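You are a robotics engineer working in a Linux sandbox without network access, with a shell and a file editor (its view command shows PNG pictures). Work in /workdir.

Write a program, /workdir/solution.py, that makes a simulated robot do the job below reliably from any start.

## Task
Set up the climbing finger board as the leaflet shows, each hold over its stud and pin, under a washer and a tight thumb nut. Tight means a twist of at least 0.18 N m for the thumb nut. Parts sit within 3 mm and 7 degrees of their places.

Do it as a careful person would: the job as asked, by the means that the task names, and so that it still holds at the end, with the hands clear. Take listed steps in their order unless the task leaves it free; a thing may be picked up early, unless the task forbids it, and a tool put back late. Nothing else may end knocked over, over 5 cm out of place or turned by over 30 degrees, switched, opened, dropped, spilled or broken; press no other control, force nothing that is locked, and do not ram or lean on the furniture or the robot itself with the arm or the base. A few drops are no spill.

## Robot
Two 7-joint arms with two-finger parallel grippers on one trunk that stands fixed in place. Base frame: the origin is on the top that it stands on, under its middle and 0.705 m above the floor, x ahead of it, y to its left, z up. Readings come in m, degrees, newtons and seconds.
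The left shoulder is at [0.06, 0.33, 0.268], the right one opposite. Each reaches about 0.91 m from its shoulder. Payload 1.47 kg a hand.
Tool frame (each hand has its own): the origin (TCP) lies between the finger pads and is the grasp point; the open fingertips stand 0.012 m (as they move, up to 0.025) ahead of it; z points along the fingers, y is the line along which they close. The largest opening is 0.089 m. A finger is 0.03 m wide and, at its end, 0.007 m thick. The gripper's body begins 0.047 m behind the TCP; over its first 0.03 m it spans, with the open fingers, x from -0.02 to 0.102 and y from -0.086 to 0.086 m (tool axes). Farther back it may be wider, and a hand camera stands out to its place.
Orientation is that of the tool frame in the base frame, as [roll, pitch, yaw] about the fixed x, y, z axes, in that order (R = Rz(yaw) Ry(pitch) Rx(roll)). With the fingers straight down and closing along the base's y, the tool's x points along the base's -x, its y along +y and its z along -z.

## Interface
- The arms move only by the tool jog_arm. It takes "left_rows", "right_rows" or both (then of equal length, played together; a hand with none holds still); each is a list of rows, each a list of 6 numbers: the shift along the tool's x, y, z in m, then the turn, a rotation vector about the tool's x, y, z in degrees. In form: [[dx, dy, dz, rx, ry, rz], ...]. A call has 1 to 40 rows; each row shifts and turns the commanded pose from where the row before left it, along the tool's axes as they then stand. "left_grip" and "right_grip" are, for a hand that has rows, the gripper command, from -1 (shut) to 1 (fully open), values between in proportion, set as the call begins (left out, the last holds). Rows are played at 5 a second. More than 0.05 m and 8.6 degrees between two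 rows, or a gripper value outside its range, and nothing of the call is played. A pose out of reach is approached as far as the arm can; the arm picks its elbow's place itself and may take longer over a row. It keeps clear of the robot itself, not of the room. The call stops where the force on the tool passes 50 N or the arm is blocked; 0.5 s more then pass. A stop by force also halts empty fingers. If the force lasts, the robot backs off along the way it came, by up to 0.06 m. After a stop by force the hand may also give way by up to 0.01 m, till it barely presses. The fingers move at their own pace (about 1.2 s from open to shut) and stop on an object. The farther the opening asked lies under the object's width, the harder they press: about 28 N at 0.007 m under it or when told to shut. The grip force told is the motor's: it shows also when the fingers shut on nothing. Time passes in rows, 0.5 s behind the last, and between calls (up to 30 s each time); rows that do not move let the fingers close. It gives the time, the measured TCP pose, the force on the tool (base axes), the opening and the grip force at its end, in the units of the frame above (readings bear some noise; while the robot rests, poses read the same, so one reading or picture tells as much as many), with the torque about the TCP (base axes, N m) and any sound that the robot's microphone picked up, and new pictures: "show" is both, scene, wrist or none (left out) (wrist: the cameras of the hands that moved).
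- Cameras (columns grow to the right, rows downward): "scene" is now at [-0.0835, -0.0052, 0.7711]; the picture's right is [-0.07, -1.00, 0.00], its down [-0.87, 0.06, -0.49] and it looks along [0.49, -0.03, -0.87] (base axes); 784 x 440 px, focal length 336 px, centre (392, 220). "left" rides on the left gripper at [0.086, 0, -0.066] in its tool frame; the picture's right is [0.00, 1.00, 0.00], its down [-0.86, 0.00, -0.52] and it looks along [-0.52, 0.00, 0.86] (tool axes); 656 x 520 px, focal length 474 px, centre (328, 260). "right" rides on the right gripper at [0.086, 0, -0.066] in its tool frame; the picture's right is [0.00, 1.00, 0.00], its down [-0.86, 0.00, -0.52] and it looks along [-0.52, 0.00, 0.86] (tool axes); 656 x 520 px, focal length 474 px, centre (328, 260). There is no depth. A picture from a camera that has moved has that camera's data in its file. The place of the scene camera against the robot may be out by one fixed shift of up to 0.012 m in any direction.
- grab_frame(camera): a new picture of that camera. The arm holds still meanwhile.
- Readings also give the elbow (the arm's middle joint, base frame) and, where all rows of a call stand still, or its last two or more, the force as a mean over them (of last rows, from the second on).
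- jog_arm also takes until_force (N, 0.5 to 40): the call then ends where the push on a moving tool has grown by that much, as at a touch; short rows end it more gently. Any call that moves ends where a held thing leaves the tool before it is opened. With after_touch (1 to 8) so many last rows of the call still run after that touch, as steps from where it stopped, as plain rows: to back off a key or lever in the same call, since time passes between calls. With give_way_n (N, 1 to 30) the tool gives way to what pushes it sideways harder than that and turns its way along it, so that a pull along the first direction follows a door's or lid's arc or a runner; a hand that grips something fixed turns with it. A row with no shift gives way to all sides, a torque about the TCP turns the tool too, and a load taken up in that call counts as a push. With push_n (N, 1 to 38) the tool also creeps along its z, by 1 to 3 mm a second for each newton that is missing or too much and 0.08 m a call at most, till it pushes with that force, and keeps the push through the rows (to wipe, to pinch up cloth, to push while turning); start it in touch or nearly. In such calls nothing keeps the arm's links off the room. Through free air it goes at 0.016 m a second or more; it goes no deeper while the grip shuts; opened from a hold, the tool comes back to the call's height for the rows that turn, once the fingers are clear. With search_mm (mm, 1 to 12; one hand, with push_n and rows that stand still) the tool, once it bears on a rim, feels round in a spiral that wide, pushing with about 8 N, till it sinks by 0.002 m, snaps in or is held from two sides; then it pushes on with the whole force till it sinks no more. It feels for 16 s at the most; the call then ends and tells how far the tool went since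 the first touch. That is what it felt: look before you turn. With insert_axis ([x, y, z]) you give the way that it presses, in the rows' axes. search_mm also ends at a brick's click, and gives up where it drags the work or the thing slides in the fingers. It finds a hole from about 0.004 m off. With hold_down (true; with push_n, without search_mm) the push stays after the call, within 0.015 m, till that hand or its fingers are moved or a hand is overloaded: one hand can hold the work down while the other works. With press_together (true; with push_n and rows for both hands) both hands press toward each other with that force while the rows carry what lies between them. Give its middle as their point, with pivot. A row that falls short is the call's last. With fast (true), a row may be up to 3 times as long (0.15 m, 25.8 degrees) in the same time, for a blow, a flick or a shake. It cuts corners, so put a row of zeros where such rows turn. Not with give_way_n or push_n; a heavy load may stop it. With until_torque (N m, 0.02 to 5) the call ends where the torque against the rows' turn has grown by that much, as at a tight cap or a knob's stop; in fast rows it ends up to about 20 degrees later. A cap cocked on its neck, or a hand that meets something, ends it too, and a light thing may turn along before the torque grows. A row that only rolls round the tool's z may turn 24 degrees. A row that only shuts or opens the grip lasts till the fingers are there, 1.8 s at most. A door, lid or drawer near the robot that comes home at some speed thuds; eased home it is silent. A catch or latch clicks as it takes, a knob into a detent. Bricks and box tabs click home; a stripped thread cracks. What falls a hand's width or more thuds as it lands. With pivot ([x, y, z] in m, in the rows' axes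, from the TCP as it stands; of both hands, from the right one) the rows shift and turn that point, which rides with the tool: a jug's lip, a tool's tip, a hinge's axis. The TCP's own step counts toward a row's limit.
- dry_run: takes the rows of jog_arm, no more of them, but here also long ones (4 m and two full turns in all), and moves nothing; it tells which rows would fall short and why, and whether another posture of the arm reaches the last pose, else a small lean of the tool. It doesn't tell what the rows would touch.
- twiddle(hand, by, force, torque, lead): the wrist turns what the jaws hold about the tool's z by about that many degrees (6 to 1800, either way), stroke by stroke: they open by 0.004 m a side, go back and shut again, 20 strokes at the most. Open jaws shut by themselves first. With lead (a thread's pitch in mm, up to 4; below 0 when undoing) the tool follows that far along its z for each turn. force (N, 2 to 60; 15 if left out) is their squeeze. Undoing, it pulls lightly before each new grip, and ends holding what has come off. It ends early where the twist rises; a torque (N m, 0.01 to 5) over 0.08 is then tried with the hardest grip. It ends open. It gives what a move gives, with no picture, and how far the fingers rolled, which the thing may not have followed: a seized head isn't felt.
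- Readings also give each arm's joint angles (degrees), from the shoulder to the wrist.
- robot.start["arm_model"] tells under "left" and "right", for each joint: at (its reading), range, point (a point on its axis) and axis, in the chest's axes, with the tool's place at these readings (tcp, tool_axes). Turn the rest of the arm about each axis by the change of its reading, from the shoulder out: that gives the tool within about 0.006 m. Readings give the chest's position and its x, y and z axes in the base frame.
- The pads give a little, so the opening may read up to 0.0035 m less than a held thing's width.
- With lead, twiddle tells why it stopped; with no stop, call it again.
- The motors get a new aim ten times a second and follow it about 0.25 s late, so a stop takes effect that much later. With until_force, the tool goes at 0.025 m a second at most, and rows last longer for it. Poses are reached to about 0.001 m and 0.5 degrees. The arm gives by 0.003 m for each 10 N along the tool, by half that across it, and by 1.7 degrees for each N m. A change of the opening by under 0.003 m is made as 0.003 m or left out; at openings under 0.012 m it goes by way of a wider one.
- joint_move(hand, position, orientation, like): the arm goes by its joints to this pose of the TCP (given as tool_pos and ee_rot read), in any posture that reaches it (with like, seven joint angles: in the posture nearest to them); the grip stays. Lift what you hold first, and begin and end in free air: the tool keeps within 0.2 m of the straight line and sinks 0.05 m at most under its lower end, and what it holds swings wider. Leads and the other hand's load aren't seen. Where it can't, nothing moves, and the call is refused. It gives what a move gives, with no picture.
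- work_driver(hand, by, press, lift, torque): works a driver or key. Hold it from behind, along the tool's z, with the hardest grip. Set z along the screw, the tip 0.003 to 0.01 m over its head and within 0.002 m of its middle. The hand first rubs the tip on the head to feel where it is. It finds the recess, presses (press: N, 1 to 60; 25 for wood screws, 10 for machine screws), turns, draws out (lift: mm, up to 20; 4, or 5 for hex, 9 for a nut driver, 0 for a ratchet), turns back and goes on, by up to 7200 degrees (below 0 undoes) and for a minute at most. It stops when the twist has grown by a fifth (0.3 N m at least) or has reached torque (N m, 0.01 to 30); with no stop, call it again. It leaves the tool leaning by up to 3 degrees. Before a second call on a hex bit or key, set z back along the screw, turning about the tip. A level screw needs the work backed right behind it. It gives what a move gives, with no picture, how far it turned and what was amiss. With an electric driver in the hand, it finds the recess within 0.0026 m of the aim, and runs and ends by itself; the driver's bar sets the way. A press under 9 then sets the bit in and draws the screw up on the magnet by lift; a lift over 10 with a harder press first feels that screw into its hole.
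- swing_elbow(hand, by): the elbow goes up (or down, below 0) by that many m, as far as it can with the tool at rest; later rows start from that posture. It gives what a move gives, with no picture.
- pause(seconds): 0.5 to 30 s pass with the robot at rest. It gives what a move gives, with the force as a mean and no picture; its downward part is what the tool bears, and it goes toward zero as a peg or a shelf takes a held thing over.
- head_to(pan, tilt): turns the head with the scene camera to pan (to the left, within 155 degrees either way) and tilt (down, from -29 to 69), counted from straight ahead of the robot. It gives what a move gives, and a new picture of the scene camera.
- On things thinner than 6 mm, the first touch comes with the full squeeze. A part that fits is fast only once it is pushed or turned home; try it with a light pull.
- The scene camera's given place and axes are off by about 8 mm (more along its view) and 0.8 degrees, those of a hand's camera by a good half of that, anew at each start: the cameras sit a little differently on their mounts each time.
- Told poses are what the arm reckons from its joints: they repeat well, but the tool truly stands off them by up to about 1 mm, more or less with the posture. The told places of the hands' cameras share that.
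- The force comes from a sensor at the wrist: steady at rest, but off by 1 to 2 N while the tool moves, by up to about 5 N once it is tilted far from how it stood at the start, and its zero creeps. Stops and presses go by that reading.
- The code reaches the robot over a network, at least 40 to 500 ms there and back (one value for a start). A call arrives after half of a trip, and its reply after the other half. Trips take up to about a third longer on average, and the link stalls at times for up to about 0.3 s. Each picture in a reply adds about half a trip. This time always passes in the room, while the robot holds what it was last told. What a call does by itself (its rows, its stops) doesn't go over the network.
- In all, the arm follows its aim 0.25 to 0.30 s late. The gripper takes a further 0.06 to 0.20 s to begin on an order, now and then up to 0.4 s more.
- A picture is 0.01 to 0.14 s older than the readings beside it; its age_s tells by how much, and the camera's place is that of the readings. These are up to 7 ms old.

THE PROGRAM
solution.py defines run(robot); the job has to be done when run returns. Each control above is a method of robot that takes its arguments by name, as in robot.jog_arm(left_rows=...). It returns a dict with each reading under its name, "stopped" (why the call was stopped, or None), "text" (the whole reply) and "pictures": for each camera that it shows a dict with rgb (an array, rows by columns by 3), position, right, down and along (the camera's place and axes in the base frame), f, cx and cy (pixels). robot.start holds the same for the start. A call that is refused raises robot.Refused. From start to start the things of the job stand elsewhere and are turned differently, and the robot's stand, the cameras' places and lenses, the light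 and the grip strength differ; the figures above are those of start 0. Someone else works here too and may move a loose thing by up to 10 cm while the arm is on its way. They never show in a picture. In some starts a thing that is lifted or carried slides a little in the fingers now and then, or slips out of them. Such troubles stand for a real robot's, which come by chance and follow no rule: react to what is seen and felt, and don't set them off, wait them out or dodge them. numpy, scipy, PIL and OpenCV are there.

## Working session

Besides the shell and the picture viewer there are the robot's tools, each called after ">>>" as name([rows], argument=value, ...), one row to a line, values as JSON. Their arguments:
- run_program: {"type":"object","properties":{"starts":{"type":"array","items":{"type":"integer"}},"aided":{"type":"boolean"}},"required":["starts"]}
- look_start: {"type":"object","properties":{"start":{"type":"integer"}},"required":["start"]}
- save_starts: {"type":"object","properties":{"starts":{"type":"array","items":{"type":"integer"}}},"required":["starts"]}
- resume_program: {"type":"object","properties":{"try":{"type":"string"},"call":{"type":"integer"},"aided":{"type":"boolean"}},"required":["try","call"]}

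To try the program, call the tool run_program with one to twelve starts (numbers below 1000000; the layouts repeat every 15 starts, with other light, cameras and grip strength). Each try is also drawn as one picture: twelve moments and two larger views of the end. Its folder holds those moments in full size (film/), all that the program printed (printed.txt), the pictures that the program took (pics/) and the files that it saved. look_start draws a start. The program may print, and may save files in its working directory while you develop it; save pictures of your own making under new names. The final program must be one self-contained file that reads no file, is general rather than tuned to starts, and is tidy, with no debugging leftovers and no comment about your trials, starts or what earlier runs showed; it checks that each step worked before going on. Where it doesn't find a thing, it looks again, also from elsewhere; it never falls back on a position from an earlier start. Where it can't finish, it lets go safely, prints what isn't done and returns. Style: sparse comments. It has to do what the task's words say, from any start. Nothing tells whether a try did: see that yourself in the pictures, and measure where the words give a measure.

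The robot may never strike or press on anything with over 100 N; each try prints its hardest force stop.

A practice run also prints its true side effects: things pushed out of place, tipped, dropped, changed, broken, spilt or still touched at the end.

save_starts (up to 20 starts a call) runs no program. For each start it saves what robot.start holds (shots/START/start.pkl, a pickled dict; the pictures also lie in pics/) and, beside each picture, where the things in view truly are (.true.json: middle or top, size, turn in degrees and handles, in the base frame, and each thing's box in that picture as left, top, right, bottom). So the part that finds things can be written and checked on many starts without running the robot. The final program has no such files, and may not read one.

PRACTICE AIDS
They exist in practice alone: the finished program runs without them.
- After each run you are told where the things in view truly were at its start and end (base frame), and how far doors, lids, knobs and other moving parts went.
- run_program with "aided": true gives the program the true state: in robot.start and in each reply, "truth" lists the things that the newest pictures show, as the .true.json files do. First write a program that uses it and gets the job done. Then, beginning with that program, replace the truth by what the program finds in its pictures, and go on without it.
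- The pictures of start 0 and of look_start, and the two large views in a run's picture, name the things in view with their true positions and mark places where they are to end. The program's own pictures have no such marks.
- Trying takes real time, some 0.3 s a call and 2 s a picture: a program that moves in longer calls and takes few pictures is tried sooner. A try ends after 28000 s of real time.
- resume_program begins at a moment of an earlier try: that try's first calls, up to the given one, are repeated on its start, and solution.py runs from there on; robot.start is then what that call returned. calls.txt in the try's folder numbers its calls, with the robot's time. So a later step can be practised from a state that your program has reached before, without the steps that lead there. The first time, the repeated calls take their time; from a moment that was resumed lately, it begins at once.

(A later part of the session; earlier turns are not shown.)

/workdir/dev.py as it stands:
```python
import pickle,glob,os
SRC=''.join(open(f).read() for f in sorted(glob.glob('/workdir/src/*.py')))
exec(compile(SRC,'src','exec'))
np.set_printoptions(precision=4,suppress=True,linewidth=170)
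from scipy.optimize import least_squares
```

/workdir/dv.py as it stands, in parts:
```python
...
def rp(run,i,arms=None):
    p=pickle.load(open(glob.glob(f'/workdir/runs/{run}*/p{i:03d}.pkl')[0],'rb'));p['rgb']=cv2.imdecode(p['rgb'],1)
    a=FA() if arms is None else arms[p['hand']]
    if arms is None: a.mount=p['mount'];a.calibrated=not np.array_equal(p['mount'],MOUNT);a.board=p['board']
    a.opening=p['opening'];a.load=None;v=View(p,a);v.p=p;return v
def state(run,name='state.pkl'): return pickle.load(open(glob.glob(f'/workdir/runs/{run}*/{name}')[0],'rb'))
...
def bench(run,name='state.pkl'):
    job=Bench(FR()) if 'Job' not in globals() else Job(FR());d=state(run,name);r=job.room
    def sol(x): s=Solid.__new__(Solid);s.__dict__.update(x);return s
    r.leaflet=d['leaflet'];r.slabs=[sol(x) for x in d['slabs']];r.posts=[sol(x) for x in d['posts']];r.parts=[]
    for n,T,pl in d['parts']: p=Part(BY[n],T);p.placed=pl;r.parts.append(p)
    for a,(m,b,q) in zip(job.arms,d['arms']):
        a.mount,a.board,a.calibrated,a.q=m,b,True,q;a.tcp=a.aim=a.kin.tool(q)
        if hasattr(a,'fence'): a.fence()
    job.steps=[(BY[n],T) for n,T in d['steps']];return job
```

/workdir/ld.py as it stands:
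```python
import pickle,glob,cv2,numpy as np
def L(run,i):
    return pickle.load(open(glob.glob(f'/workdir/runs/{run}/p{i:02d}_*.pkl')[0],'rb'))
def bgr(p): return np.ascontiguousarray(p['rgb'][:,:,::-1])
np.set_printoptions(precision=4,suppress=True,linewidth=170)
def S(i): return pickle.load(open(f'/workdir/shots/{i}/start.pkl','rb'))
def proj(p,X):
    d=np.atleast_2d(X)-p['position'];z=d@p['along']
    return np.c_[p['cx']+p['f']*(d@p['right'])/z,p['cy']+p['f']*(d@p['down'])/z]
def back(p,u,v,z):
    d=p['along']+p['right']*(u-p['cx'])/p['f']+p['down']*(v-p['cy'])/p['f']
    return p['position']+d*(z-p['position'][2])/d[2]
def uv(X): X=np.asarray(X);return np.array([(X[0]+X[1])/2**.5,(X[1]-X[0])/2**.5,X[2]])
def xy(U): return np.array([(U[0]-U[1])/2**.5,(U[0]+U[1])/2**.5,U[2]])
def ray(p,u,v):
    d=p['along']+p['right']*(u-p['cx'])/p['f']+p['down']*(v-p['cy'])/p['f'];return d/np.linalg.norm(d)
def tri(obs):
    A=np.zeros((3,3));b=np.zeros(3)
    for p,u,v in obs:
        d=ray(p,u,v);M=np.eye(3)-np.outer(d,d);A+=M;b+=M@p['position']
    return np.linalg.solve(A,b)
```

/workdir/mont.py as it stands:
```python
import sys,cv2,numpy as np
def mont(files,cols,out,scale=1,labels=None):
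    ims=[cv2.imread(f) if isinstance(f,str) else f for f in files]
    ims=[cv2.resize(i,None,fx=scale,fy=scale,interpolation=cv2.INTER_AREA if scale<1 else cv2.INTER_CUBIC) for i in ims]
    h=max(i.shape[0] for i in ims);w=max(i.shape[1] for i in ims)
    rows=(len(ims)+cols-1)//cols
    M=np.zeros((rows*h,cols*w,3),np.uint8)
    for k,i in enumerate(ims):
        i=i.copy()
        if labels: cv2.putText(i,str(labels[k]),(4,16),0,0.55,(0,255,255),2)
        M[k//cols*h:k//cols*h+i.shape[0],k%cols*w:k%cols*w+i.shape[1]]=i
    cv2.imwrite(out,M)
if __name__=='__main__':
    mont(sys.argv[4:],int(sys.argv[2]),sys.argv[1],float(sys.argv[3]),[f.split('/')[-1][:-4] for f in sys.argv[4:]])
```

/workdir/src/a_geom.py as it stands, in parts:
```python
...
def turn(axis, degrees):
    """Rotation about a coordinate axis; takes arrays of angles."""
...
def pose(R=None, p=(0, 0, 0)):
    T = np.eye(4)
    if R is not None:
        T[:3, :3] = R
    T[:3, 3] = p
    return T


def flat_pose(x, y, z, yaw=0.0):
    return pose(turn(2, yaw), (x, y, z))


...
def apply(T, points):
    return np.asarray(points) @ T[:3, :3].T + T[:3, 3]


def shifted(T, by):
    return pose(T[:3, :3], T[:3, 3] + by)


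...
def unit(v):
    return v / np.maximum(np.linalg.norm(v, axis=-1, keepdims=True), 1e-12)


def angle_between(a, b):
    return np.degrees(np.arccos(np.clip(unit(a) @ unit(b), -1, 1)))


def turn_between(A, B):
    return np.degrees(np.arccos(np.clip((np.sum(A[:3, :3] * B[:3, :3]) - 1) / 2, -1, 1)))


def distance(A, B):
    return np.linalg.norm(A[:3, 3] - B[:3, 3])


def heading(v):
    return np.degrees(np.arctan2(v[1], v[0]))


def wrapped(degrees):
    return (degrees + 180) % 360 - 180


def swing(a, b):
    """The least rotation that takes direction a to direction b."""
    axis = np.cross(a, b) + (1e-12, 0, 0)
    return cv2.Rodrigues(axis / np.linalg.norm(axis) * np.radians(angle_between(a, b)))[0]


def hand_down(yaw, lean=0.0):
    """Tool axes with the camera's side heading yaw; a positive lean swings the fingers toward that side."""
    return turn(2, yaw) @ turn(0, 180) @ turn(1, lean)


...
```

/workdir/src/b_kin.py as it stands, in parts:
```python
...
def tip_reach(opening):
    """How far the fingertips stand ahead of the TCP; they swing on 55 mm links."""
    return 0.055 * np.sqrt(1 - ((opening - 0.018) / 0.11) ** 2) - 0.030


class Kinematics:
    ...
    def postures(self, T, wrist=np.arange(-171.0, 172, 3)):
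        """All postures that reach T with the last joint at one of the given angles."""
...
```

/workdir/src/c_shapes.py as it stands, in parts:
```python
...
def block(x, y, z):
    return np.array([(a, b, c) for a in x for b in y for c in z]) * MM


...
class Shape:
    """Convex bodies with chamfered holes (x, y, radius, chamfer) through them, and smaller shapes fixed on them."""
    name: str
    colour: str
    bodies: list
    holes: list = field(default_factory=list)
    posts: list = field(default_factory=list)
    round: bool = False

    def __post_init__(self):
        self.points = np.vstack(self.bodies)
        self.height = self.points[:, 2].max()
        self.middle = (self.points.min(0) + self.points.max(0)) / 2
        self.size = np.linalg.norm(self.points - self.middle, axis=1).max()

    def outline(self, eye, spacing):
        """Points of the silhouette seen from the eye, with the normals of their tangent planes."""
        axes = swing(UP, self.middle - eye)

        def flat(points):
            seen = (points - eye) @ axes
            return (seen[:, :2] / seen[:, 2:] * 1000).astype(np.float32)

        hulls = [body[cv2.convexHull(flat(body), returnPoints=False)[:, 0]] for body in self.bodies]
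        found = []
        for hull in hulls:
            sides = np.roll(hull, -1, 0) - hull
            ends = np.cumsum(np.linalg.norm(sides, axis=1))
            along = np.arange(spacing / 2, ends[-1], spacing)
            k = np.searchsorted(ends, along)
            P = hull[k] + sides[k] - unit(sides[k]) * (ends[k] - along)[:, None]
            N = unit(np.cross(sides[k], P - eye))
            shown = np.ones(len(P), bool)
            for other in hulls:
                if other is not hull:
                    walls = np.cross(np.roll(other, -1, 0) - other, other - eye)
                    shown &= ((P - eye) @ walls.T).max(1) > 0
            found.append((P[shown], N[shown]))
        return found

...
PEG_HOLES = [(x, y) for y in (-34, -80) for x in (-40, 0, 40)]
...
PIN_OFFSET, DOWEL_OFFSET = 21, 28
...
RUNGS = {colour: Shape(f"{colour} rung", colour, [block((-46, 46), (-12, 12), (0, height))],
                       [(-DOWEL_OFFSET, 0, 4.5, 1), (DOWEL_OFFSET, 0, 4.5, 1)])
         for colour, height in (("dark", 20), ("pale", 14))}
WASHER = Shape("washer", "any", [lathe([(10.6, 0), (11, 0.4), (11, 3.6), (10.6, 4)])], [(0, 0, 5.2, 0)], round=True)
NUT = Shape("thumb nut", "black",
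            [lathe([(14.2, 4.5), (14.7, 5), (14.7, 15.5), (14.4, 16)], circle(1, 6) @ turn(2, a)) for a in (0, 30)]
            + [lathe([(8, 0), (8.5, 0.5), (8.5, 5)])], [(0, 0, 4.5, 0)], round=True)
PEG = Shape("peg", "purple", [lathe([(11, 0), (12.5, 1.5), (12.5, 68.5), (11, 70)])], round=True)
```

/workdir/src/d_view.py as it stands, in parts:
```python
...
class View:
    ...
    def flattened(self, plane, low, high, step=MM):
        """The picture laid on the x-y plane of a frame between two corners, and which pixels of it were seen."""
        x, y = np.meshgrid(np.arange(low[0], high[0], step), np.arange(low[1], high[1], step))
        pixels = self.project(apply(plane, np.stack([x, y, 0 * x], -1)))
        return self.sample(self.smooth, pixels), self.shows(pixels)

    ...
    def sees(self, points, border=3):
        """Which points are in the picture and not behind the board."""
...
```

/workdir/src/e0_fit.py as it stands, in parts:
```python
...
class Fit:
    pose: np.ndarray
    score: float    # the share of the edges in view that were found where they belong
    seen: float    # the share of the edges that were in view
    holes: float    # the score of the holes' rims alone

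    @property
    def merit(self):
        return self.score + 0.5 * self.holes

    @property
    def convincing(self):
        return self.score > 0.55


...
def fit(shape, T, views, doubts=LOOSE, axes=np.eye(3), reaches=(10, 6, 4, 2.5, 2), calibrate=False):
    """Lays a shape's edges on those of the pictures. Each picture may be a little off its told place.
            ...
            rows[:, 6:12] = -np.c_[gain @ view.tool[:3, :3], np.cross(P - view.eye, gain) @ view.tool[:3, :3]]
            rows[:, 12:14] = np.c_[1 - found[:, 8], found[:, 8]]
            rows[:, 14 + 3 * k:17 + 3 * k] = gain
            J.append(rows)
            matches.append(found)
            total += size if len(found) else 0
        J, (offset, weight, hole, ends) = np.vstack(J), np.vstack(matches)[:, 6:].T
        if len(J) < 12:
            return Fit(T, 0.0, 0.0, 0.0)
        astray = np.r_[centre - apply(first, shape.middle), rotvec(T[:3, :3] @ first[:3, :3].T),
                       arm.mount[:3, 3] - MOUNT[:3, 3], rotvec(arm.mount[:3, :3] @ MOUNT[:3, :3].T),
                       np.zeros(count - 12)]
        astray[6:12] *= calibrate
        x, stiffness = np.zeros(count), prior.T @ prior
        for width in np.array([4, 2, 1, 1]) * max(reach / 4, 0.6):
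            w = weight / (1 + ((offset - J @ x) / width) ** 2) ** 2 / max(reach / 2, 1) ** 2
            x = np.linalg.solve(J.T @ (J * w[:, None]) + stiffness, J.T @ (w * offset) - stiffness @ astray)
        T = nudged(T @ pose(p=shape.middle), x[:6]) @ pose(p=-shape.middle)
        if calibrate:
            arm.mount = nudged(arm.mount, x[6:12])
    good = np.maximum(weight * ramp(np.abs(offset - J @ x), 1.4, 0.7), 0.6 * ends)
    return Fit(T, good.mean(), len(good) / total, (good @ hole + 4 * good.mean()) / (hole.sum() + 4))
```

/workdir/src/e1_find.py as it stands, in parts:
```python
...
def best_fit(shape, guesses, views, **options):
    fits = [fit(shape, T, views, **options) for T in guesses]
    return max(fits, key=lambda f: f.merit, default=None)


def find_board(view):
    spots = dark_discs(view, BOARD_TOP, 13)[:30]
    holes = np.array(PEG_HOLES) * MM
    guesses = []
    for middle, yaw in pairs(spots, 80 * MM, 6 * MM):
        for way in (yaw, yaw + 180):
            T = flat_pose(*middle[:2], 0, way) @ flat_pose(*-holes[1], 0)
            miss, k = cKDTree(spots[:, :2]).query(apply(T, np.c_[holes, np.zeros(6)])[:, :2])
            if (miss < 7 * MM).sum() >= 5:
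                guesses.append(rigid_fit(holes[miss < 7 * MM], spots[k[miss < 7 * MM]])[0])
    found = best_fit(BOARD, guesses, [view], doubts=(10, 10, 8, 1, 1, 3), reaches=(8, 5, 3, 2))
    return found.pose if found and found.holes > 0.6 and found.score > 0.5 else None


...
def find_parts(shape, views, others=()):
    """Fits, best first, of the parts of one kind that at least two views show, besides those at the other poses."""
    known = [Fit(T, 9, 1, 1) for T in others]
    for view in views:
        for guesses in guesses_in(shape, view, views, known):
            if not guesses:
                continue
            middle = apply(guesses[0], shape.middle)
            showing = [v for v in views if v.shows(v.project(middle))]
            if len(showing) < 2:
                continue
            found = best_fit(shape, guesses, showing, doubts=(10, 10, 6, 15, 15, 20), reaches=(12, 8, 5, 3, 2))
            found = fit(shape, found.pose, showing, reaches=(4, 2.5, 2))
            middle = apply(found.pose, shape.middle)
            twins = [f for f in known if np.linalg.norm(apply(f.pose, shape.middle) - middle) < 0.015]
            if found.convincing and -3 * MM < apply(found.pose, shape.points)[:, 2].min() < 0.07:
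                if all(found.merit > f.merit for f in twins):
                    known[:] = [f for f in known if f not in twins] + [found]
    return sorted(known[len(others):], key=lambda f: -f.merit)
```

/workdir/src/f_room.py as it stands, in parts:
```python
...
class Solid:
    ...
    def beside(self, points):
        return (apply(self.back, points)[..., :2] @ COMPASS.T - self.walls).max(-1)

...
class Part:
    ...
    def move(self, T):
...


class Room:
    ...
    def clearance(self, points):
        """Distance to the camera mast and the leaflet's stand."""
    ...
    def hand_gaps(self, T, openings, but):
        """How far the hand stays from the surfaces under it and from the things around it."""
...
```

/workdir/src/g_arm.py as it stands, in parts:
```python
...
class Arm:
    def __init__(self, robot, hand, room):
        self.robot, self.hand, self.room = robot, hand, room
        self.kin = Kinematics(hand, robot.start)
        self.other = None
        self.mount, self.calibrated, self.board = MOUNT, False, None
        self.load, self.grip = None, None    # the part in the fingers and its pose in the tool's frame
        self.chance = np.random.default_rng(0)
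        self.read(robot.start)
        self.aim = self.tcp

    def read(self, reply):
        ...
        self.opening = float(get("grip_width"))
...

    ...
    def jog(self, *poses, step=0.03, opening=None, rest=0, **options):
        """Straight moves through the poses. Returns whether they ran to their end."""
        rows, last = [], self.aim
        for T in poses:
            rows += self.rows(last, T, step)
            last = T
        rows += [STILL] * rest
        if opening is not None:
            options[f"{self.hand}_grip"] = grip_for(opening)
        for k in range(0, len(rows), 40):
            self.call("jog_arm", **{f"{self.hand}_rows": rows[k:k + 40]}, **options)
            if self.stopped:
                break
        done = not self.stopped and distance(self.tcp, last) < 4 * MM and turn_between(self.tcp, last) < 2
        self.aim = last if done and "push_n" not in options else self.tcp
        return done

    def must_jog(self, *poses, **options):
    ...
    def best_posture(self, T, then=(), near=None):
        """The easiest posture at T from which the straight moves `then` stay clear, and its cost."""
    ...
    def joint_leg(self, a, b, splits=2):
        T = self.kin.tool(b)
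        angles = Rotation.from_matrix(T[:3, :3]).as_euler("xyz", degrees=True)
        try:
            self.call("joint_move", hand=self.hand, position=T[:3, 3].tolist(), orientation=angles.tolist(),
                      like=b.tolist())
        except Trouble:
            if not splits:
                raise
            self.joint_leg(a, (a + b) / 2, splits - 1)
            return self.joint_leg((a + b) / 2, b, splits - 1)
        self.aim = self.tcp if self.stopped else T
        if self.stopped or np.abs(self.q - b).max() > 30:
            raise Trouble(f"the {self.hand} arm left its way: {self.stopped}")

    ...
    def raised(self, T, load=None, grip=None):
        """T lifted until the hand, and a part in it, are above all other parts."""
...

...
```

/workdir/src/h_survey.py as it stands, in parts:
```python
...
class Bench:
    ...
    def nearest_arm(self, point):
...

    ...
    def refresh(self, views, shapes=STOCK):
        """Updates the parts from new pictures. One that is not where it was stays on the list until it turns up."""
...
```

```bash
cd /workdir; python - <<'E'
p='src/e0_fit.py';s=open(p).read()
s=s.replace('''    pose: np.ndarray
    score: float ''','''    shape: Shape
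    pose: np.ndarray
    score: float ''')
s=s.replace("return self.score > 0.55","return self.score > 0.55 and (self.shape.round or self.holes > 0.45)")
s=s.replace("return Fit(T, 0.0, 0.0, 0.0)","return Fit(shape, T, 0.0, 0.0, 0.0)").replace("return Fit(T, good.mean()","return Fit(shape, T, good.mean()")
open(p,'w').write(s)
p='src/e1_find.py';s=open(p).read()
s=s.replace("Fit(T, 9, 1, 1)","Fit(shape, T, 9, 1, 1)")
s=s.replace('''            found = best_fit(shape, guesses, showing, doubts=(10, 10, 6, 15, 15, 20), reaches=(12, 8, 5, 3, 2))
''','''            search = dict(doubts=(10, 10, 6, 15, 15, 20), reaches=(12, 8, 5, 3, 2))
            found = best_fit(shape, guesses, showing, **search)
            if shape is not PEG and 0.3 < found.score and found.merit < 1.3:
                flips = [pose(turn(axis, 180), shape.middle) @ pose(p=-shape.middle) for axis in range(3)]
                found = best_fit(shape, [found.pose @ flip for flip in flips + [np.eye(4)]], showing, **search)
''')
open(p,'w').write(s)
E
cat > t.py <<'E'
from dv import *
import time
for run in ['013_start%d'%i for i in (0,5,8,9,10,11,12,13,14)]+['012_start%d'%i for i in (1,2,3,4,6,7)]:
    job=bench(run);job.room.parts=[];t=time.time()
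    n=len(glob.glob(f'runs/{run}/p0*.pkl'))
    al=[rp(run,i) for i in range(n)]
    for hand in ('right','left'):
        V=[v for v in al if v.p['hand']==hand][-5:]
        job.refresh(V)
    out=[]
    for p in job.room.parts:
        V=[v for v in al[10:] if v.arm.calibrated and v.sees(p.middle,25)]
        f=fit(p.shape,p.pose,V[-5:],reaches=(3,2));tilt=angle_between(p.pose[:3,2],UP)
        out.append(f"{p.shape.name.split()[-1][:1] if p.shape.round else p.shape.name[:3]}{f.score:.2f}/{f.holes:.1f}"+(f"t{tilt:.0f}" if tilt>4 else ''))
    print(run,len(out),' '.join(out),round(time.time()-t))
    if len(out)==17:
        d=state(run);d['parts']=[(p.shape.name,p.pose,False) for p in job.room.parts];pickle.dump(d,open(f'runs/{run}/state.pkl','wb'))
E
python t.py
```

```text
013_start0 17 dar0.96/1.0 pal0.85/1.0t174 red0.99/1.0 blu0.99/1.0 yel0.99/1.0 gre0.98/1.0 w0.82/0.9t168 w0.78/0.9t7 w0.80/0.8t9 w0.55/0.6t15 n0.96/0.9 n0.99/1.0 n0.64/0.9t15 n0.60/0.9t39 p0.89/0.9 p0.85/0.8 p0.74/0.7t91 32
013_start5 17 dar0.97/1.0 pal0.99/1.0 red0.99/1.0 blu0.99/1.0 yel1.00/1.0 gre0.98/1.0 w0.86/0.9t176 w0.84/0.8t7 w0.77/0.8t178 w0.75/0.7t177 n0.98/1.0 n0.92/1.0 n0.90/1.0t14 n0.90/1.0 p0.99/1.0 p0.99/1.0 p0.98/1.0 32
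013_start8 17 dar0.86/1.0 pal0.84/1.0 red0.99/1.0 blu0.98/1.0 yel1.00/1.0 gre0.91/1.0 w0.89/1.0t7 w0.87/0.9 w0.83/1.0 w0.88/0.9 n0.99/1.0 n0.98/1.0 n0.98/1.0 n0.91/1.0t15 p1.00/1.0 p0.99/1.0t65 p0.97/1.0t91 42
013_start9 17 dar0.84/1.0 pal0.98/1.0 red0.98/1.0 blu1.00/1.0 yel0.99/1.0 gre0.98/1.0 w0.89/0.9t5 w0.90/0.9t7 w0.81/0.8t175 w0.75/0.7t5 n0.97/1.0 n0.97/1.0 n0.95/1.0 n0.85/1.0t50 p0.99/1.0 p0.98/1.0 p0.98/1.0t52 39
013_start10 17 dar0.90/1.0 pal0.87/1.0 red0.98/1.0 blu0.98/0.9t9 yel0.99/1.0 gre0.95/0.9 w0.77/0.9t174 w0.82/0.8t4 w0.78/0.9t172 w0.77/0.8t179 n0.99/1.0 n0.99/1.0 n0.99/1.0 n0.99/1.0 p1.00/1.0 p0.98/1.0 p0.97/1.0 45
013_start11 17 dar0.91/1.0 pal0.99/1.0 red0.98/1.0 blu0.99/1.0 yel0.99/1.0 gre0.95/0.9 w0.86/0.9t8 w0.86/0.9t7 w0.81/0.8t175 w0.72/0.7t176 n0.99/1.0 n0.99/1.0 n0.98/1.0 n0.96/1.0 p0.99/1.0 p0.99/1.0 p0.96/1.0 32
013_start12 17 dar0.90/1.0 pal0.92/1.0 red0.99/1.0 blu0.98/1.0t15 yel1.00/1.0 gre0.97/1.0 w0.89/1.0t5 w0.87/0.9 w0.77/0.9t6 w0.61/0.5t174 n0.99/1.0 n0.99/1.0 n0.94/1.0 n0.84/1.0t14 p0.99/1.0 p0.95/0.9 p0.84/0.8 35
013_start13 16 dar0.90/1.0 pal0.90/1.0 red0.99/1.0 blu0.99/1.0 yel1.00/1.0 gre0.98/1.0 w0.85/0.9t8 w0.85/0.9t175 w0.73/0.9t172 w0.88/0.9t176 n0.95/1.0 n0.96/0.9 n0.70/0.9t14 n0.75/0.8t5 p1.00/1.0 p0.91/0.9t91 37
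013_start14 17 dar0.82/1.0 pal0.95/1.0 red0.99/1.0 blu1.00/1.0 yel1.00/1.0 gre0.98/1.0 w0.86/0.9t5 w0.87/0.9t4 w0.86/0.9t6 w0.95/1.0t172 n0.99/1.0 n0.99/1.0 n0.98/1.0 n0.89/1.0t14 p1.00/1.0 p0.99/1.0 p1.00/1.0 25
012_start1 17 dar0.90/1.0 pal0.93/1.0 red1.00/1.0 blu1.00/1.0 yel1.00/1.0 gre0.99/1.0 w0.80/0.9t178 w0.83/0.9t175 w0.82/0.8t169 w0.63/0.6t179 n1.00/1.0 n0.99/1.0 n0.99/1.0 n0.99/1.0 p1.00/1.0 p0.99/1.0 p0.98/1.0t90 34
012_start2 17 dar0.95/1.0 pal0.92/1.0 red0.99/1.0 blu0.99/1.0 yel1.00/1.0 gre0.97/1.0 w0.89/1.0t6 w0.89/1.0 w0.85/1.0t6 w0.89/0.9t180 n0.99/1.0 n0.96/0.9 n0.92/1.0t12 n0.89/1.0t52 p1.00/1.0 p1.00/1.0 p1.00/1.0 38
012_start3 17 dar0.73/1.0 pal0.91/1.0 red0.99/1.0 blu0.99/1.0 yel1.00/1.0 gre0.95/0.9t13 w0.89/0.9 w0.81/0.9t173 w0.84/0.8t179 w0.80/0.8t172 n1.00/1.0 n0.99/1.0 n0.93/1.0 n0.90/1.0t14 p1.00/1.0 p1.00/1.0 p0.99/1.0 37
012_start4 17 dar0.89/1.0 pal0.99/1.0 red0.99/1.0 blu1.00/1.0 yel1.00/1.0 gre0.98/1.0 w0.87/0.9 w0.85/1.0t5 w0.83/0.9 w0.97/1.0 n1.00/1.0 n0.99/1.0 n0.95/1.0t14 n0.91/0.9t83 p1.00/1.0 p1.00/1.0 p0.99/1.0 34
012_start6 17 dar0.93/1.0 pal0.89/1.0 red0.99/1.0 blu0.98/1.0 yel0.96/1.0 gre0.97/1.0t12 w0.81/1.0t174 w0.77/1.0t177 w0.71/0.9t8 w0.77/0.7 n0.99/1.0 n1.00/1.0 n0.95/0.9 n0.85/1.0t50 p0.97/1.0 p0.94/0.9 p0.94/0.9 30
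012_start7 17 dar0.76/1.0t171 pal0.98/1.0 red0.99/1.0 blu0.99/1.0 yel1.00/1.0 gre0.96/1.0 w0.88/1.0t7 w0.83/0.9 w0.76/0.9t176 w0.85/0.8 n0.99/1.0 n0.94/1.0t15 n0.92/1.0t51 n0.87/0.9t50 p0.99/1.0 p0.99/1.0t89 p0.99/1.0 43
```

```bash
cd /workdir; python - <<'E'
p='src/e1_find.py';s=open(p).read()
s=s.replace('''            if shape is not PEG and 0.3 < found.score and found.merit < 1.3:
                flips = [pose(turn(axis, 180), shape.middle) @ pose(p=-shape.middle) for axis in range(3)]
                found = best_fit(shape, [found.pose @ flip for flip in flips + [np.eye(4)]], showing, **search)
            found = fit(shape, found.pose, showing, reaches=(4, 2.5, 2))
''','''            if not shape.reversible and found.score > 0.3 and found.merit < 1.3:
                turned = [found.pose @ shape.half_turn(axis) for axis in range(3)]
                found = best_fit(shape, [found.pose] + turned, showing, **search)
            found = refit(shape, found.pose, showing)
''')
s=s.replace('''def find_board(view):''','''def refit(shape, T, views, doubts=LOOSE, reaches=(4, 2.5, 2)):
    """Fits a loose part, and takes it to lie flat unless the pictures clearly say otherwise."""
    found = fit(shape, T, views, doubts, reaches=reaches)
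    if shape.reversible and found.pose[2, 2] < 0:
        found.pose = found.pose @ shape.half_turn(0)
    axis, middle = found.pose[:3, 2], apply(found.pose, shape.middle)
    if angle_between(axis, UP) < 20:
        level = pose(swing(axis, UP) @ found.pose[:3, :3], middle) @ pose(p=-shape.middle)
        flat = fit(shape, level, views, (*doubts[:3], 0.02, 0.02, doubts[5]), reaches=(4, 2.5, 2))
        if flat.merit > found.merit - (0.15 if shape is WASHER else 0.05):
            return flat
    return found


def find_board(view):''')
open(p,'w').write(s)

p='src/c_shapes.py';s=open(p).read()
s=s.replace('''    round: bool = False
''','''    round: bool = False
    reversible: bool = False
''')
s=s.replace('''    def outline(self, eye, spacing):''','''    def half_turn(self, axis):
        return pose(turn(axis, 180), self.middle) @ pose(p=-self.middle)

    def outline(self, eye, spacing):''')
s=s.replace("(DOWEL_OFFSET, 0, 4.5, 1)])","(DOWEL_OFFSET, 0, 4.5, 1)], reversible=True)")
s=s.replace("[(0, 0, 5.2, 0)], round=True)","[(0, 0, 5.2, 0)],\n               round=True, reversible=True)")
s=s.replace("(11, 70)])], round=True)","(11, 70)])], round=True, reversible=True)")
open(p,'w').write(s)

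p='src/g_arm.py';s=open(p).read()
s=s.replace("        self.aim = self.tcp\n","")
s=s.replace("rows, last = [], self.aim","rows, last = [], self.tcp")
s=s.replace('''        done = not self.stopped and distance(self.tcp, last) < 4 * MM and turn_between(self.tcp, last) < 2
        self.aim = last if done and "push_n" not in options else self.tcp
        return done
''','''        return not self.stopped and distance(self.tcp, last) < 6 * MM and turn_between(self.tcp, last) < 3
''')
s=s.replace("        self.aim = self.tcp if self.stopped else T\n","")
s=s.replace("self.aim","self.tcp")
open(p,'w').write(s)
p='src/h_survey.py';s=open(p).read()
s=s.replace("arm.aim","arm.tcp")
open(p,'w').write(s)
E
sed -i 's/a.tcp=a.aim=/a.tcp=/' dv.py
cat > src/i_plan.py <<'E'
# ---------------------------------------------------------------- choosing a grasp

LEANS = (0, 10, -10, 20, -20, 30, -30, 40, -40, 50, -50, 60, -60, 68)


@dataclass(eq=False)
class Pinch:
    """A line through a part, in its own frame, along which the fingers can close."""
    centre: np.ndarray
    axes: np.ndarray    # of the tool, before it leans
    width: float
    depths: tuple    # how far past the line the fingertips may reach, in mm, best first
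    cost: float = 0.0

    def tool(self, lean, aside, depth):
        return pose(self.axes @ turn(1, lean), self.centre) @ pose(p=(-aside * MM, 0, depth * MM - tip_reach(self.width)))


@lru_cache(None)
def pinches(shape):
    middle = shape.middle
    if shape is WASHER:
        return [Pinch(middle, hand_down(yaw), 22 * MM, (4.5, 3, 1.4)) for yaw in range(0, 360, 30)]
    if shape is NUT:
        return [Pinch(UP * 10 * MM, hand_down(yaw), 28.4 * MM, (6.5, 4.5, 3)) for yaw in range(15, 360, 30)]
    if shape is PEG:
        return [Pinch(UP * z * MM, hand_down(yaw), 25 * MM, (10, 7, 4.5), cost)
                for yaw in range(0, 360, 30) for z, cost in ((56, 0), (63, 0.4), (46, 0.4))]
    if shape in RUNGS.values():
        depth = middle[2] / MM
        return [pinch for yaw in (0, 180) for x in (0, -12, 12, -24, 24, -36, 36) for pinch in (
            Pinch(middle + (x * MM, 0, 0), hand_down(yaw), 24 * MM, (depth - 3, depth / 2 - 1), abs(x) * 0.03),
            *(Pinch(middle + (x * MM, side * 9 * MM, 0), turn(0, -90 * side) @ hand_down(yaw), shape.height, (4,),
                    1 + abs(x) * 0.03) for side in (-1, 1)))]
    ring, found = shape.points[np.isclose(shape.points[:, 2], 8 * MM)], []
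    for yaw in range(0, 360, 10):
        R = hand_down(yaw)
        a, b = (np.average(ring, 0, np.exp(side * ring @ R[:, 1] / (0.3 * MM))) for side in (1, -1))
        width, skew = np.ptp(ring @ R[:, 1]), angle_between(a - b, R[:, 1])
        if skew < 9 and width < 76 * MM:
            found.append(Pinch((a + b) / 2 - UP * MM, R, width, (4.8, 3.2), skew * 0.08 + (width / MM - 50) * 0.03))
    return found


def approach(T):
    """The way by which the fingers leave a part without rubbing it."""
    return unit(UP - T[:3, 1] * T[2, 1])


@dataclass(eq=False)
class Plan:
    arm: Arm
    part: Part
    tool: np.ndarray    # in the part's frame
    width: float
    opening: float    # for the way down to the part
    goal: np.ndarray    # of the part
    release: float    # opening at the goal
    cost: float


class Planner:
    """Looks for the easiest way to take a part from where it lies to one of several goals."""

    def __init__(self, room, arm, part):
        self.room, self.arm, self.part = room, arm, part
        self.reach_costs = {}

    def room_for(self, T, width, plays):
        """The cost of the tightness around the hand at T, and the opening to come or go with."""
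        tips = apply(T, block((-15, 15), (-width / 2 / MM - 6, width / 2 / MM + 6), (tip_reach(width) / MM,)))
        if min(tips[:, 2].min(), self.room.gap(tips, self.room.slabs, 0.01).min()) < 0.4 * MM:
            return np.inf, None
        best = np.inf, None
        for k, play in enumerate(plays):
            opening = min(width + play * MM, FULL_OPENING)
            surface, things = self.room.hand_gaps(T, (width, opening), self.part)
            for by in (0.012, 0.025, 0.045) if min(surface, things) > 0.4 * MM else ():
                things = min(things, self.room.hand_gaps(shifted(T, approach(T) * by), (opening,), self.part)[1])
            if surface > 0.4 * MM and things > 0.8 * MM:
                cost = 0.3 * k + 0.4 * max(2 - surface / MM, 0) + 0.2 * max(5 - things / MM, 0)
                best = min(best, (cost, opening), key=lambda option: option[0])
                if things > 4 * MM:
                    break
        return best

    def reach(self, T, grip=None):
        """The cost of the arm's posture for coming straight down to T."""
        key = (np.round(T[:3, :3] * 20).tobytes(), np.round(T[:3, 3] / 0.03).tobytes())
        if key not in self.reach_costs:
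            above = self.arm.raised(T, self.part if grip is not None else None, grip)
            self.reach_costs[key] = self.arm.best_posture(above, [T])[1]
        return self.reach_costs[key]

    def reachable(self, T):
        return T[2, 2] < -0.35 and len(self.arm.kin.postures(shifted(T, UP * 0.04))) > 0

    def arrival(self, tool, width, goals):
        """The best of the goals, each given as (cost, pose), with its whole cost and the opening to leave with."""
        options = []
        for cost, goal in goals:
            T = goal @ tool
            if len(options) < 5 and self.reachable(T):
                tight, opening = self.room_for(T, width, (10, 6))
                if tight < np.inf and self.reach(T, inv(tool)) < np.inf:
                    options.append((cost + tight + self.reach(T, inv(tool)), goal, opening))
                    if options[-1][0] < cost + 0.6:
                        break
        return min(options, key=lambda option: option[0], default=(np.inf, None, None))

    def search(self, goals_for, centred=False, limit=np.inf):
        """goals_for(tool, start) lists the goals for a grasp of the part at start; centred rules out any lean."""
        shape, T = self.part.shape, self.part.pose
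        if shape in (WASHER, PEG) and T[2, 2] < 0.99:
            T = T @ pose(turn(2, heading(T[2, :3])))
        candidates = []
        for start in [T, T @ shape.half_turn(0)][:1 + shape.reversible]:
            for pinch in pinches(shape):
                for lean in (0,) if centred else LEANS:
                    R = start[:3, :3] @ pinch.axes @ turn(1, lean)
                    slant = angle_between(R[:, 2], -UP)
                    cost = pinch.cost + 0.02 * (abs(lean) + slant) + 3 * abs(R[2, 1])
                    candidates.append((cost + 0.001 * turn_between(R, self.arm.tcp), slant, start, pinch, lean))
        best, found = None, 0
        for cost, slant, start, pinch, lean in sorted(candidates, key=lambda c: c[0]):
            if cost + 0.3 > limit or found > 10 and cost + 1.5 > limit:
                break
            if not self.reachable(start @ pinch.tool(lean, 0, pinch.depths[0])):
                continue
            shifts = sorted((0.05 * abs(aside) + 0.2 * (pinch.depths[0] - depth), aside, depth)
                            for aside in ((0,) if centred else (0, -5, 5, -10, 10)) for depth in pinch.depths)
            tried = 0
            for extra, aside, depth in shifts:
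                tool = pinch.tool(lean, aside, depth)
                if cost + extra + 0.3 > limit or tried > 2:
                    break
                tight, opening = self.room_for(start @ tool, pinch.width, (14, 9, 5))
                if cost + extra + tight + 0.3 > limit or tight == np.inf:
                    continue
                total = cost + extra + tight + self.reach(start @ tool)
                if total >= limit:
                    break
                tried += 1
                more, goal, release = self.arrival(tool, pinch.width, goals_for(tool, start))
                found += more < np.inf
                if total + more < limit:
                    limit, back = total + more, inv(self.part.pose) @ start
                    best = Plan(self.arm, self.part, back @ tool, pinch.width, opening, goal @ inv(back), release, limit)
        return best

    def direct(self, target, limit=np.inf):
        """A plan that ends with the part at its place on the board."""
        shape = self.part.shape
        target = shifted(self.arm.board @ target, UP * (2.5 * MM if shape is WASHER else 0))

        def goals(tool, start):
            if not shape.round:
                return [(0, target @ flat_pose(0, 0, 0, yaw)) for yaw in (0, 180)[:1 + shape.reversible]]
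            now, then = heading((start @ tool)[:, 1]), heading((target @ tool)[:, 1])
            yaws = sorted(range(0, 360, 30), key=lambda yaw: abs(wrapped(yaw - now)))
            drops = (0, 2.5 * MM) if shape is WASHER else (0,)
            return [(drop * 200, target @ flat_pose(0, 0, drop, yaw - then)) for drop in drops for yaw in yaws]

        return self.search(goals, shape is NUT, limit)

    def spots(self, count=4):
        """Free places on the board, the mat and the tray, near the middle of the bench."""
        room, size = self.room, np.linalg.norm((self.part.shape.points - self.part.shape.middle)[:, :2], axis=1).max()
        size = self.part.shape.size if self.part.shape is PEG else size
        holes = apply(self.arm.board, np.c_[PEG_HOLES, np.zeros(6)] * MM)[:, :2]
        places = []
        for slab in room.slabs:
            grid = np.array([(x, y, slab.high) for x in np.arange(-0.16, 0.161, 0.01) for y in np.arange(-0.16, 0.161, 0.01)])
            grid = apply(inv(slab.back), grid)
            places.append(grid[slab.beside(grid) < -size - 0.012])
        places = np.vstack(places)
        free = np.minimum(room.gap(places + UP * 5 * MM, room.things(self.part), 0.09), room.clearance(places) - 0.02)
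        free = np.minimum(free, cKDTree(holes).query(places[:, :2])[0] - 0.005) - size
        cost = np.linalg.norm(places - self.arm.board[:3, 3], axis=1) + 12 * np.maximum(0.028 - free, 0)
        cost[free < 0.006] = np.inf
        spots = []
        while len(spots) < count and cost.min() < np.inf:
            spots.append(places[cost.argmin()])
            cost[np.linalg.norm(places - spots[-1], axis=1) < 0.08] = np.inf
        return spots

    def aside(self, tilts, limit=np.inf):
        """A plan that sets the part down on a free spot, at one of the tilts, for a better grasp."""
        shape, spots = self.part.shape, self.spots()

        def goals(tool, start):
            axis, found = start[:3, 2], []
            toward = axis if axis[2] > -0.9 else -(start @ tool)[:3, 2] + 0.05 * (start @ tool)[:3, 0]
            for cost, tilt in tilts:
                R = swing(axis, turn(2, heading(toward)) @ turn(1, tilt) @ UP) @ start[:3, :3]
                lift = 0.5 * MM - ((shape.points - shape.middle) @ R[2]).min()
                if (R @ tool[:3, :3])[2, 2] < -0.35:
                    found += [(cost + 0.2 * k, pose(turn(2, yaw) @ R, spot + UP * lift) @ pose(p=-shape.middle))
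                              for k, spot in enumerate(spots) for yaw in (0, 45, -45, 90, -90, 135, -135, 180)]
            return found

        return self.search(goals, limit=limit)
E
cat > t.py <<'E'
from dv import *
import time,sys
RUNS={i:'013_start%d'%i for i in (0,5,8,9,10,11,12,13,14)};RUNS.update({i:'012_start%d'%i for i in (1,2,3,4,6,7)})
if __name__=='__main__':
  for s in map(int,sys.argv[1:]):
    job=bench(RUNS[s]);t0=time.time();out=[]
    for p in job.room.parts:
        T=p.pose
        if p.shape.reversible and T[2,2]<0: T=T@p.shape.half_turn(0)
        if angle_between(T[:3,2],UP)<(20 if p.shape is WASHER else 9 if p.shape.reversible else 4):
            T=pose(swing(T[:3,2],UP)@T[:3,:3],apply(T,p.shape.middle))@pose(p=-p.shape.middle)
        pts=apply(T,p.shape.points);g=min(pts[:,2].min(),job.room.gap(pts,job.room.slabs,.02).min())
        if abs(g)<.003: T=shifted(T,-UP*g)
        p.move(T)
    for shape,target in job.steps:
        t=time.time();best=None
        parts=[p for p in job.room.parts if p.shape is shape and not p.placed]
        if not parts: continue
        part=parts[0];arm=job.nearest_arm(part.middle)
        park=lambda a:a.best_posture(pose(hand_down(0),a.kin.shoulder+(0.36,0.18*np.sign(a.kin.shoulder[1]),0.1)))[0]
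        arm.other.q=park(arm.other) if park(arm.other) is not None else arm.other.q
        pl=Planner(job.room,arm,part);plan=pl.direct(target);kind=''
        if plan is None: plan=pl.aside([(0,0),(1,15),(2,25)]);kind='ASIDE '
        if plan is None: out.append(f'!!NONE {shape.name} {part.middle.round(3)} t{angle_between(part.pose[:3,2],UP):.0f} {time.time()-t:.0f}s')
        else:
            T=part.pose@plan.tool;G=plan.goal@plan.tool
            out.append(f'{kind}{shape.name.split()[-1][0] if shape.round else shape.name[:3]} {plan.cost:.1f}'+(f' s{angle_between(T[:3,2],-UP):.0f}/{angle_between(G[:3,2],-UP):.0f}' if min(-T[2,2],-G[2,2])<.99 else '')+(f' {time.time()-t:.0f}s' if time.time()-t>2 else ''))
            arm.q=arm.best_posture(arm.raised(G))[0];arm.tcp=arm.kin.tool(arm.q)
        part.move(arm.board@target);part.placed=True
    print(s,' | '.join(out),round(time.time()-t0),flush=True)
E
timeout 550 python t.py 0 4
```

```text
0 dar 2.8 2s | pal 3.9 4s | red 1.4 | ASIDE blu 8.4 s40/40 | yel 3.8 9s | gre 1.8 | w 3.6 18s | w 3.2 14s | ASIDE w 5.2 s20/7 44s | !!NONE washer [0.806 0.273 0.017] t0 31s | n 0.8 | n 0.9 | n 4.8 s15/0 | ASIDE n 9.8 s37/55 | p 0.6 | p 0.4 | p 5.5 s61/30 130
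4 dar 1.4 | pal 2.6 | red 1.5 | blu 2.6 | yel 2.9 7s | gre 1.2 | w 5.3 s30/30 19s | w 3.5 19s | w 3.0 19s | w 5.3 s30/30 11s | n 0.9 | n 1.4 | ASIDE n 5.6 s27/40 7s | !!NONE thumb nut [0.799 0.167 0.015] t83 0s | p 1.0 | p 0.5 | p 0.3 90
```

```bash
cd /workdir; cat > t2.py <<'E'
from t import *
import cProfile,pstats
job=bench(RUNS[0])
for p in job.room.parts:
    if p.shape is WASHER: p.move(flat_pose(*p.middle[:2],.016))
for shape,target in job.steps[:6]:
    p=[p for p in job.room.parts if p.shape is shape][0];p.move(job.arms[0].board@target)
arm=job.arms[1];arm.other.q=arm.other.best_posture(pose(hand_down(0),arm.other.kin.shoulder+(0.36,-0.18,0.1)))[0]
W=[p for p in job.room.parts if p.shape is WASHER]
for w,(s,t) in zip(W,job.steps[6:10]):
    pl=Planner(job.room,arm,w);print(w.middle,(arm.board@t)[:3,3])
    pin=pinches(WASHER)[0]
    for lean in (0,20,30,40,-20,-30):
        print(lean,'pick',np.array([pl.reach(w.pose@flat_pose(0,0,0,y)@pin.tool(lean,0,4.5)) for y in range(0,360,30)]).round(1),'put',np.array([pl.reach(arm.board@t@flat_pose(0,0,.005,y-45)@pin.tool(lean,0,4.5)) for y in range(0,360,30)]).round(1))
print(pl.room_for(w.pose@pin.tool(0,0,4.5),.022,(14,9,5)),job.room.hand_gaps(w.pose@pin.tool(0,0,4.5),(.022,.036),w))
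cProfile.run('Planner(job.room,arm,W[1]).direct(job.steps[7][1])','v/prof');pstats.Stats('v/prof').sort_stats('cumtime').print_stats(12)
E
python t2.py | cut -c1-190
```

```text
[0.7241 0.1895 0.018 ] [0.3016 0.0494 0.0475]
0 pick [1.6 1.7 1.8 1.9 2.  inf 1.9 1.8 1.7 1.6 1.5 1.5] put [0.6 0.6 0.7 0.7 0.6 0.6 0.5 0.4 0.4 0.4 0.4 0.5]
20 pick [0.6 1.1 1.8 inf inf inf inf inf inf 1.1 0.4 0.3] put [0.7 0.7 0.7 0.7 0.8 0.6 0.5 0.4 0.4 0.5 0.8 0.7]
30 pick [0.5 1.1 2.3 inf inf inf inf inf inf 1.1 0.2 0.4] put [0.7 0.8 0.7 0.7 0.8 0.9 0.5 0.4 0.4 0.9 1.5 inf]
40 pick [2.2 2.  inf inf inf inf inf inf inf 1.2 0.5 0.8] put [1.4 0.8 0.7 0.8 0.8 1.3 0.5 0.4 0.5 1.1 1.8 1.9]
-20 pick [inf inf inf 1.3 0.9 1.7 0.7 1.1 1.6 inf inf inf] put [0.4 0.5 0.6 0.8 1.  0.7 0.5 0.4 0.5 0.4 0.4 0.4]
-30 pick [inf inf inf 1.2 0.7 1.2 0.6 1.  2.1 inf inf inf] put [0.4 0.5 0.6 0.9 1.5 1.6 0.5 0.5 0.4 0.4 0.5 0.5]
[0.6834 0.1484 0.018 ] [0.4554 0.2123 0.0474]
0 pick [1.2 1.3 1.4 1.5 1.6 inf 1.5 1.4 1.2 1.2 1.1 1.1] put [0.4 0.5 0.5 0.6 0.7 0.6 0.5 0.5 0.4 0.4 0.4 0.4]
20 pick [0.6 1.5 1.6 inf inf inf inf inf 1.6 0.6 0.2 0.3] put [0.6 0.7 0.6 0.7 0.7 0.7 0.5 0.4 0.4 0.4 0.6 1. ]
30 pick [0.6 1.  2.8 inf inf inf inf inf 4.4 0.5 0.3 0.4] put [0.8 0.8 0.6 0.7 0.8 0.8 0.5 0.4 0.4 1.7 0.7 0.7]
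40 pick [0.6 1.2 3.7 inf inf inf inf inf inf 0.6 0.8 0.8] put [1.2 0.8 0.7 0.7 0.8 1.1 0.5 0.4 0.4 0.7 1.7 1.8]
-20 pick [inf inf 1.6 0.9 0.8 1.6 0.7 1.  1.4 inf inf inf] put [0.3 0.4 0.5 0.6 0.7 0.9 0.6 0.5 0.4 0.3 0.2 0.2]
-30 pick [inf inf 4.4 0.7 0.8 0.8 0.6 1.1 1.6 inf inf inf] put [0.2 0.3 0.4 0.6 1.2 1.3 1.1 0.5 0.4 0.3 0.2 0.2]
[0.7652 0.2306 0.018 ] [ 0.3785 -0.0265  0.0475]
0 pick [inf inf inf inf inf inf inf inf inf inf inf inf] put [0.5 0.6 0.6 0.7 0.8 0.9 0.7 0.6 0.6 0.5 0.5 0.5]
20 pick [0.8 1.3 4.3 inf inf inf inf inf inf inf 0.9 0.5] put [0.6 0.6 0.7 0.7 0.8 1.5 0.8 0.5 0.3 0.4 0.4 0.6]
30 pick [0.6 1.2 4.2 inf inf inf inf inf inf inf 0.5 0.4] put [0.8 0.6 0.7 0.8 0.9 1.9 1.1 0.6 0.3 0.4 0.5 0.6]
40 pick [1.5 1.5 inf inf inf inf inf inf inf inf 0.4 0.7] put [0.8 0.7 0.7 0.8 1.5 3.6 1.5 0.7 0.4 0.7 0.8 0.7]
-20 pick [inf inf inf inf 1.2 1.6 1.  1.3 4.1 inf inf inf] put [0.5 0.6 0.6 0.7 0.7 0.5 0.7 0.5 0.5 0.5 0.5 0.5]
-30 pick [inf inf inf inf 0.9 1.6 0.7 1.1 4.  inf inf inf] put [0.6 0.6 0.6 0.7 0.7 0.6 0.7 0.5 0.5 0.5 0.5 0.6]
[0.8062 0.2732 0.018 ] [0.5302 0.1385 0.0473]
0 pick [inf inf inf inf inf inf inf inf inf inf inf inf] put [0.3 0.4 0.5 0.7 0.7 0.6 0.5 0.4 0.3 0.2 0.2 0.3]
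20 pick [1.2 1.8 inf inf inf inf inf inf inf inf 3.5 1.1] put [0.5 0.6 0.6 0.7 0.8 1.1 0.6 0.4 0.3 0.3 0.3 0.4]
30 pick [0.8 1.5 inf inf inf inf inf inf inf inf 1.4 0.6] put [0.6 0.6 0.6 0.7 1.1 1.7 1.2 0.4 0.3 0.3 0.5 0.5]
40 pick [0.9 1.4 inf inf inf inf inf inf inf inf 2.1 0.7] put [0.7 0.7 0.7 0.8 3.8 inf 3.3 0.8 0.4 0.4 0.8 0.8]
-20 pick [inf inf inf inf 3.8 1.6 1.5 1.9 inf inf inf inf] put [0.4 0.4 0.5 0.6 0.7 0.6 0.5 0.4 0.3 0.5 0.6 0.7]
-30 pick [inf inf inf inf 1.6 1.2 1.1 1.5 inf inf inf inf] put [1.  0.3 0.4 0.5 0.7 0.6 0.5 0.4 0.6 0.5 0.8 1.3]
(np.float64(0.42004805598636674), 0.036) (np.float64(0.006544383414005596), np.float64(0.0028997597200681666))
Mon Dec 28 18:30:42 2026    v/prof

         6201676 function calls in 22.237 seconds

   Ordered by: cumulative time
   List reduced from 202 to 12 due to restriction <12>

   ncalls  tottime  percall  cumtime  percall filename:lineno(function)
        1    0.000    0.000   22.237   22.237 {built-in method builtins.exec}
        1    0.000    0.000   22.237   22.237 <string>:1(<module>)
        1    0.000    0.000   22.237   22.237 src:1556(direct)
        1    0.011    0.011   22.237   22.237 src:1516(search)
      103    0.023    0.000   16.792    0.163 src:1503(arrival)
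     2462    0.079    0.000   14.908    0.006 src:1474(room_for)
     7227    0.453    0.000   14.491    0.002 src:913(hand_gaps)
    16997    2.146    0.000    7.680    0.000 src:892(gap)
     7395    0.542    0.000    6.655    0.001 src:871(clearance)
    44538    3.455    0.000    5.440    0.000 src:827(to_segment)
   703977    5.286    0.000    5.286    0.000 {method 'reduce' of 'numpy.ufunc' objects}
     2503    1.157    0.000    4.705    0.002 src:178(postures)
```

```bash
cd /workdir; cat > t2.py <<'E'
from t import *
ims=[]
for i in (12,13,14):
  for z in (0.012,):
    v=rp('013_start0',i);im,ok=v.flattened(flat_pose(0,0,z),(-.06,-.44),(.26,-.2),.0006);ims.append(grid(im*ok[...,None],(-.06,-.44),.0006))
mont(ims,3,'v/a.png',1)
E
python t2.py
```

```text
(no output)
```

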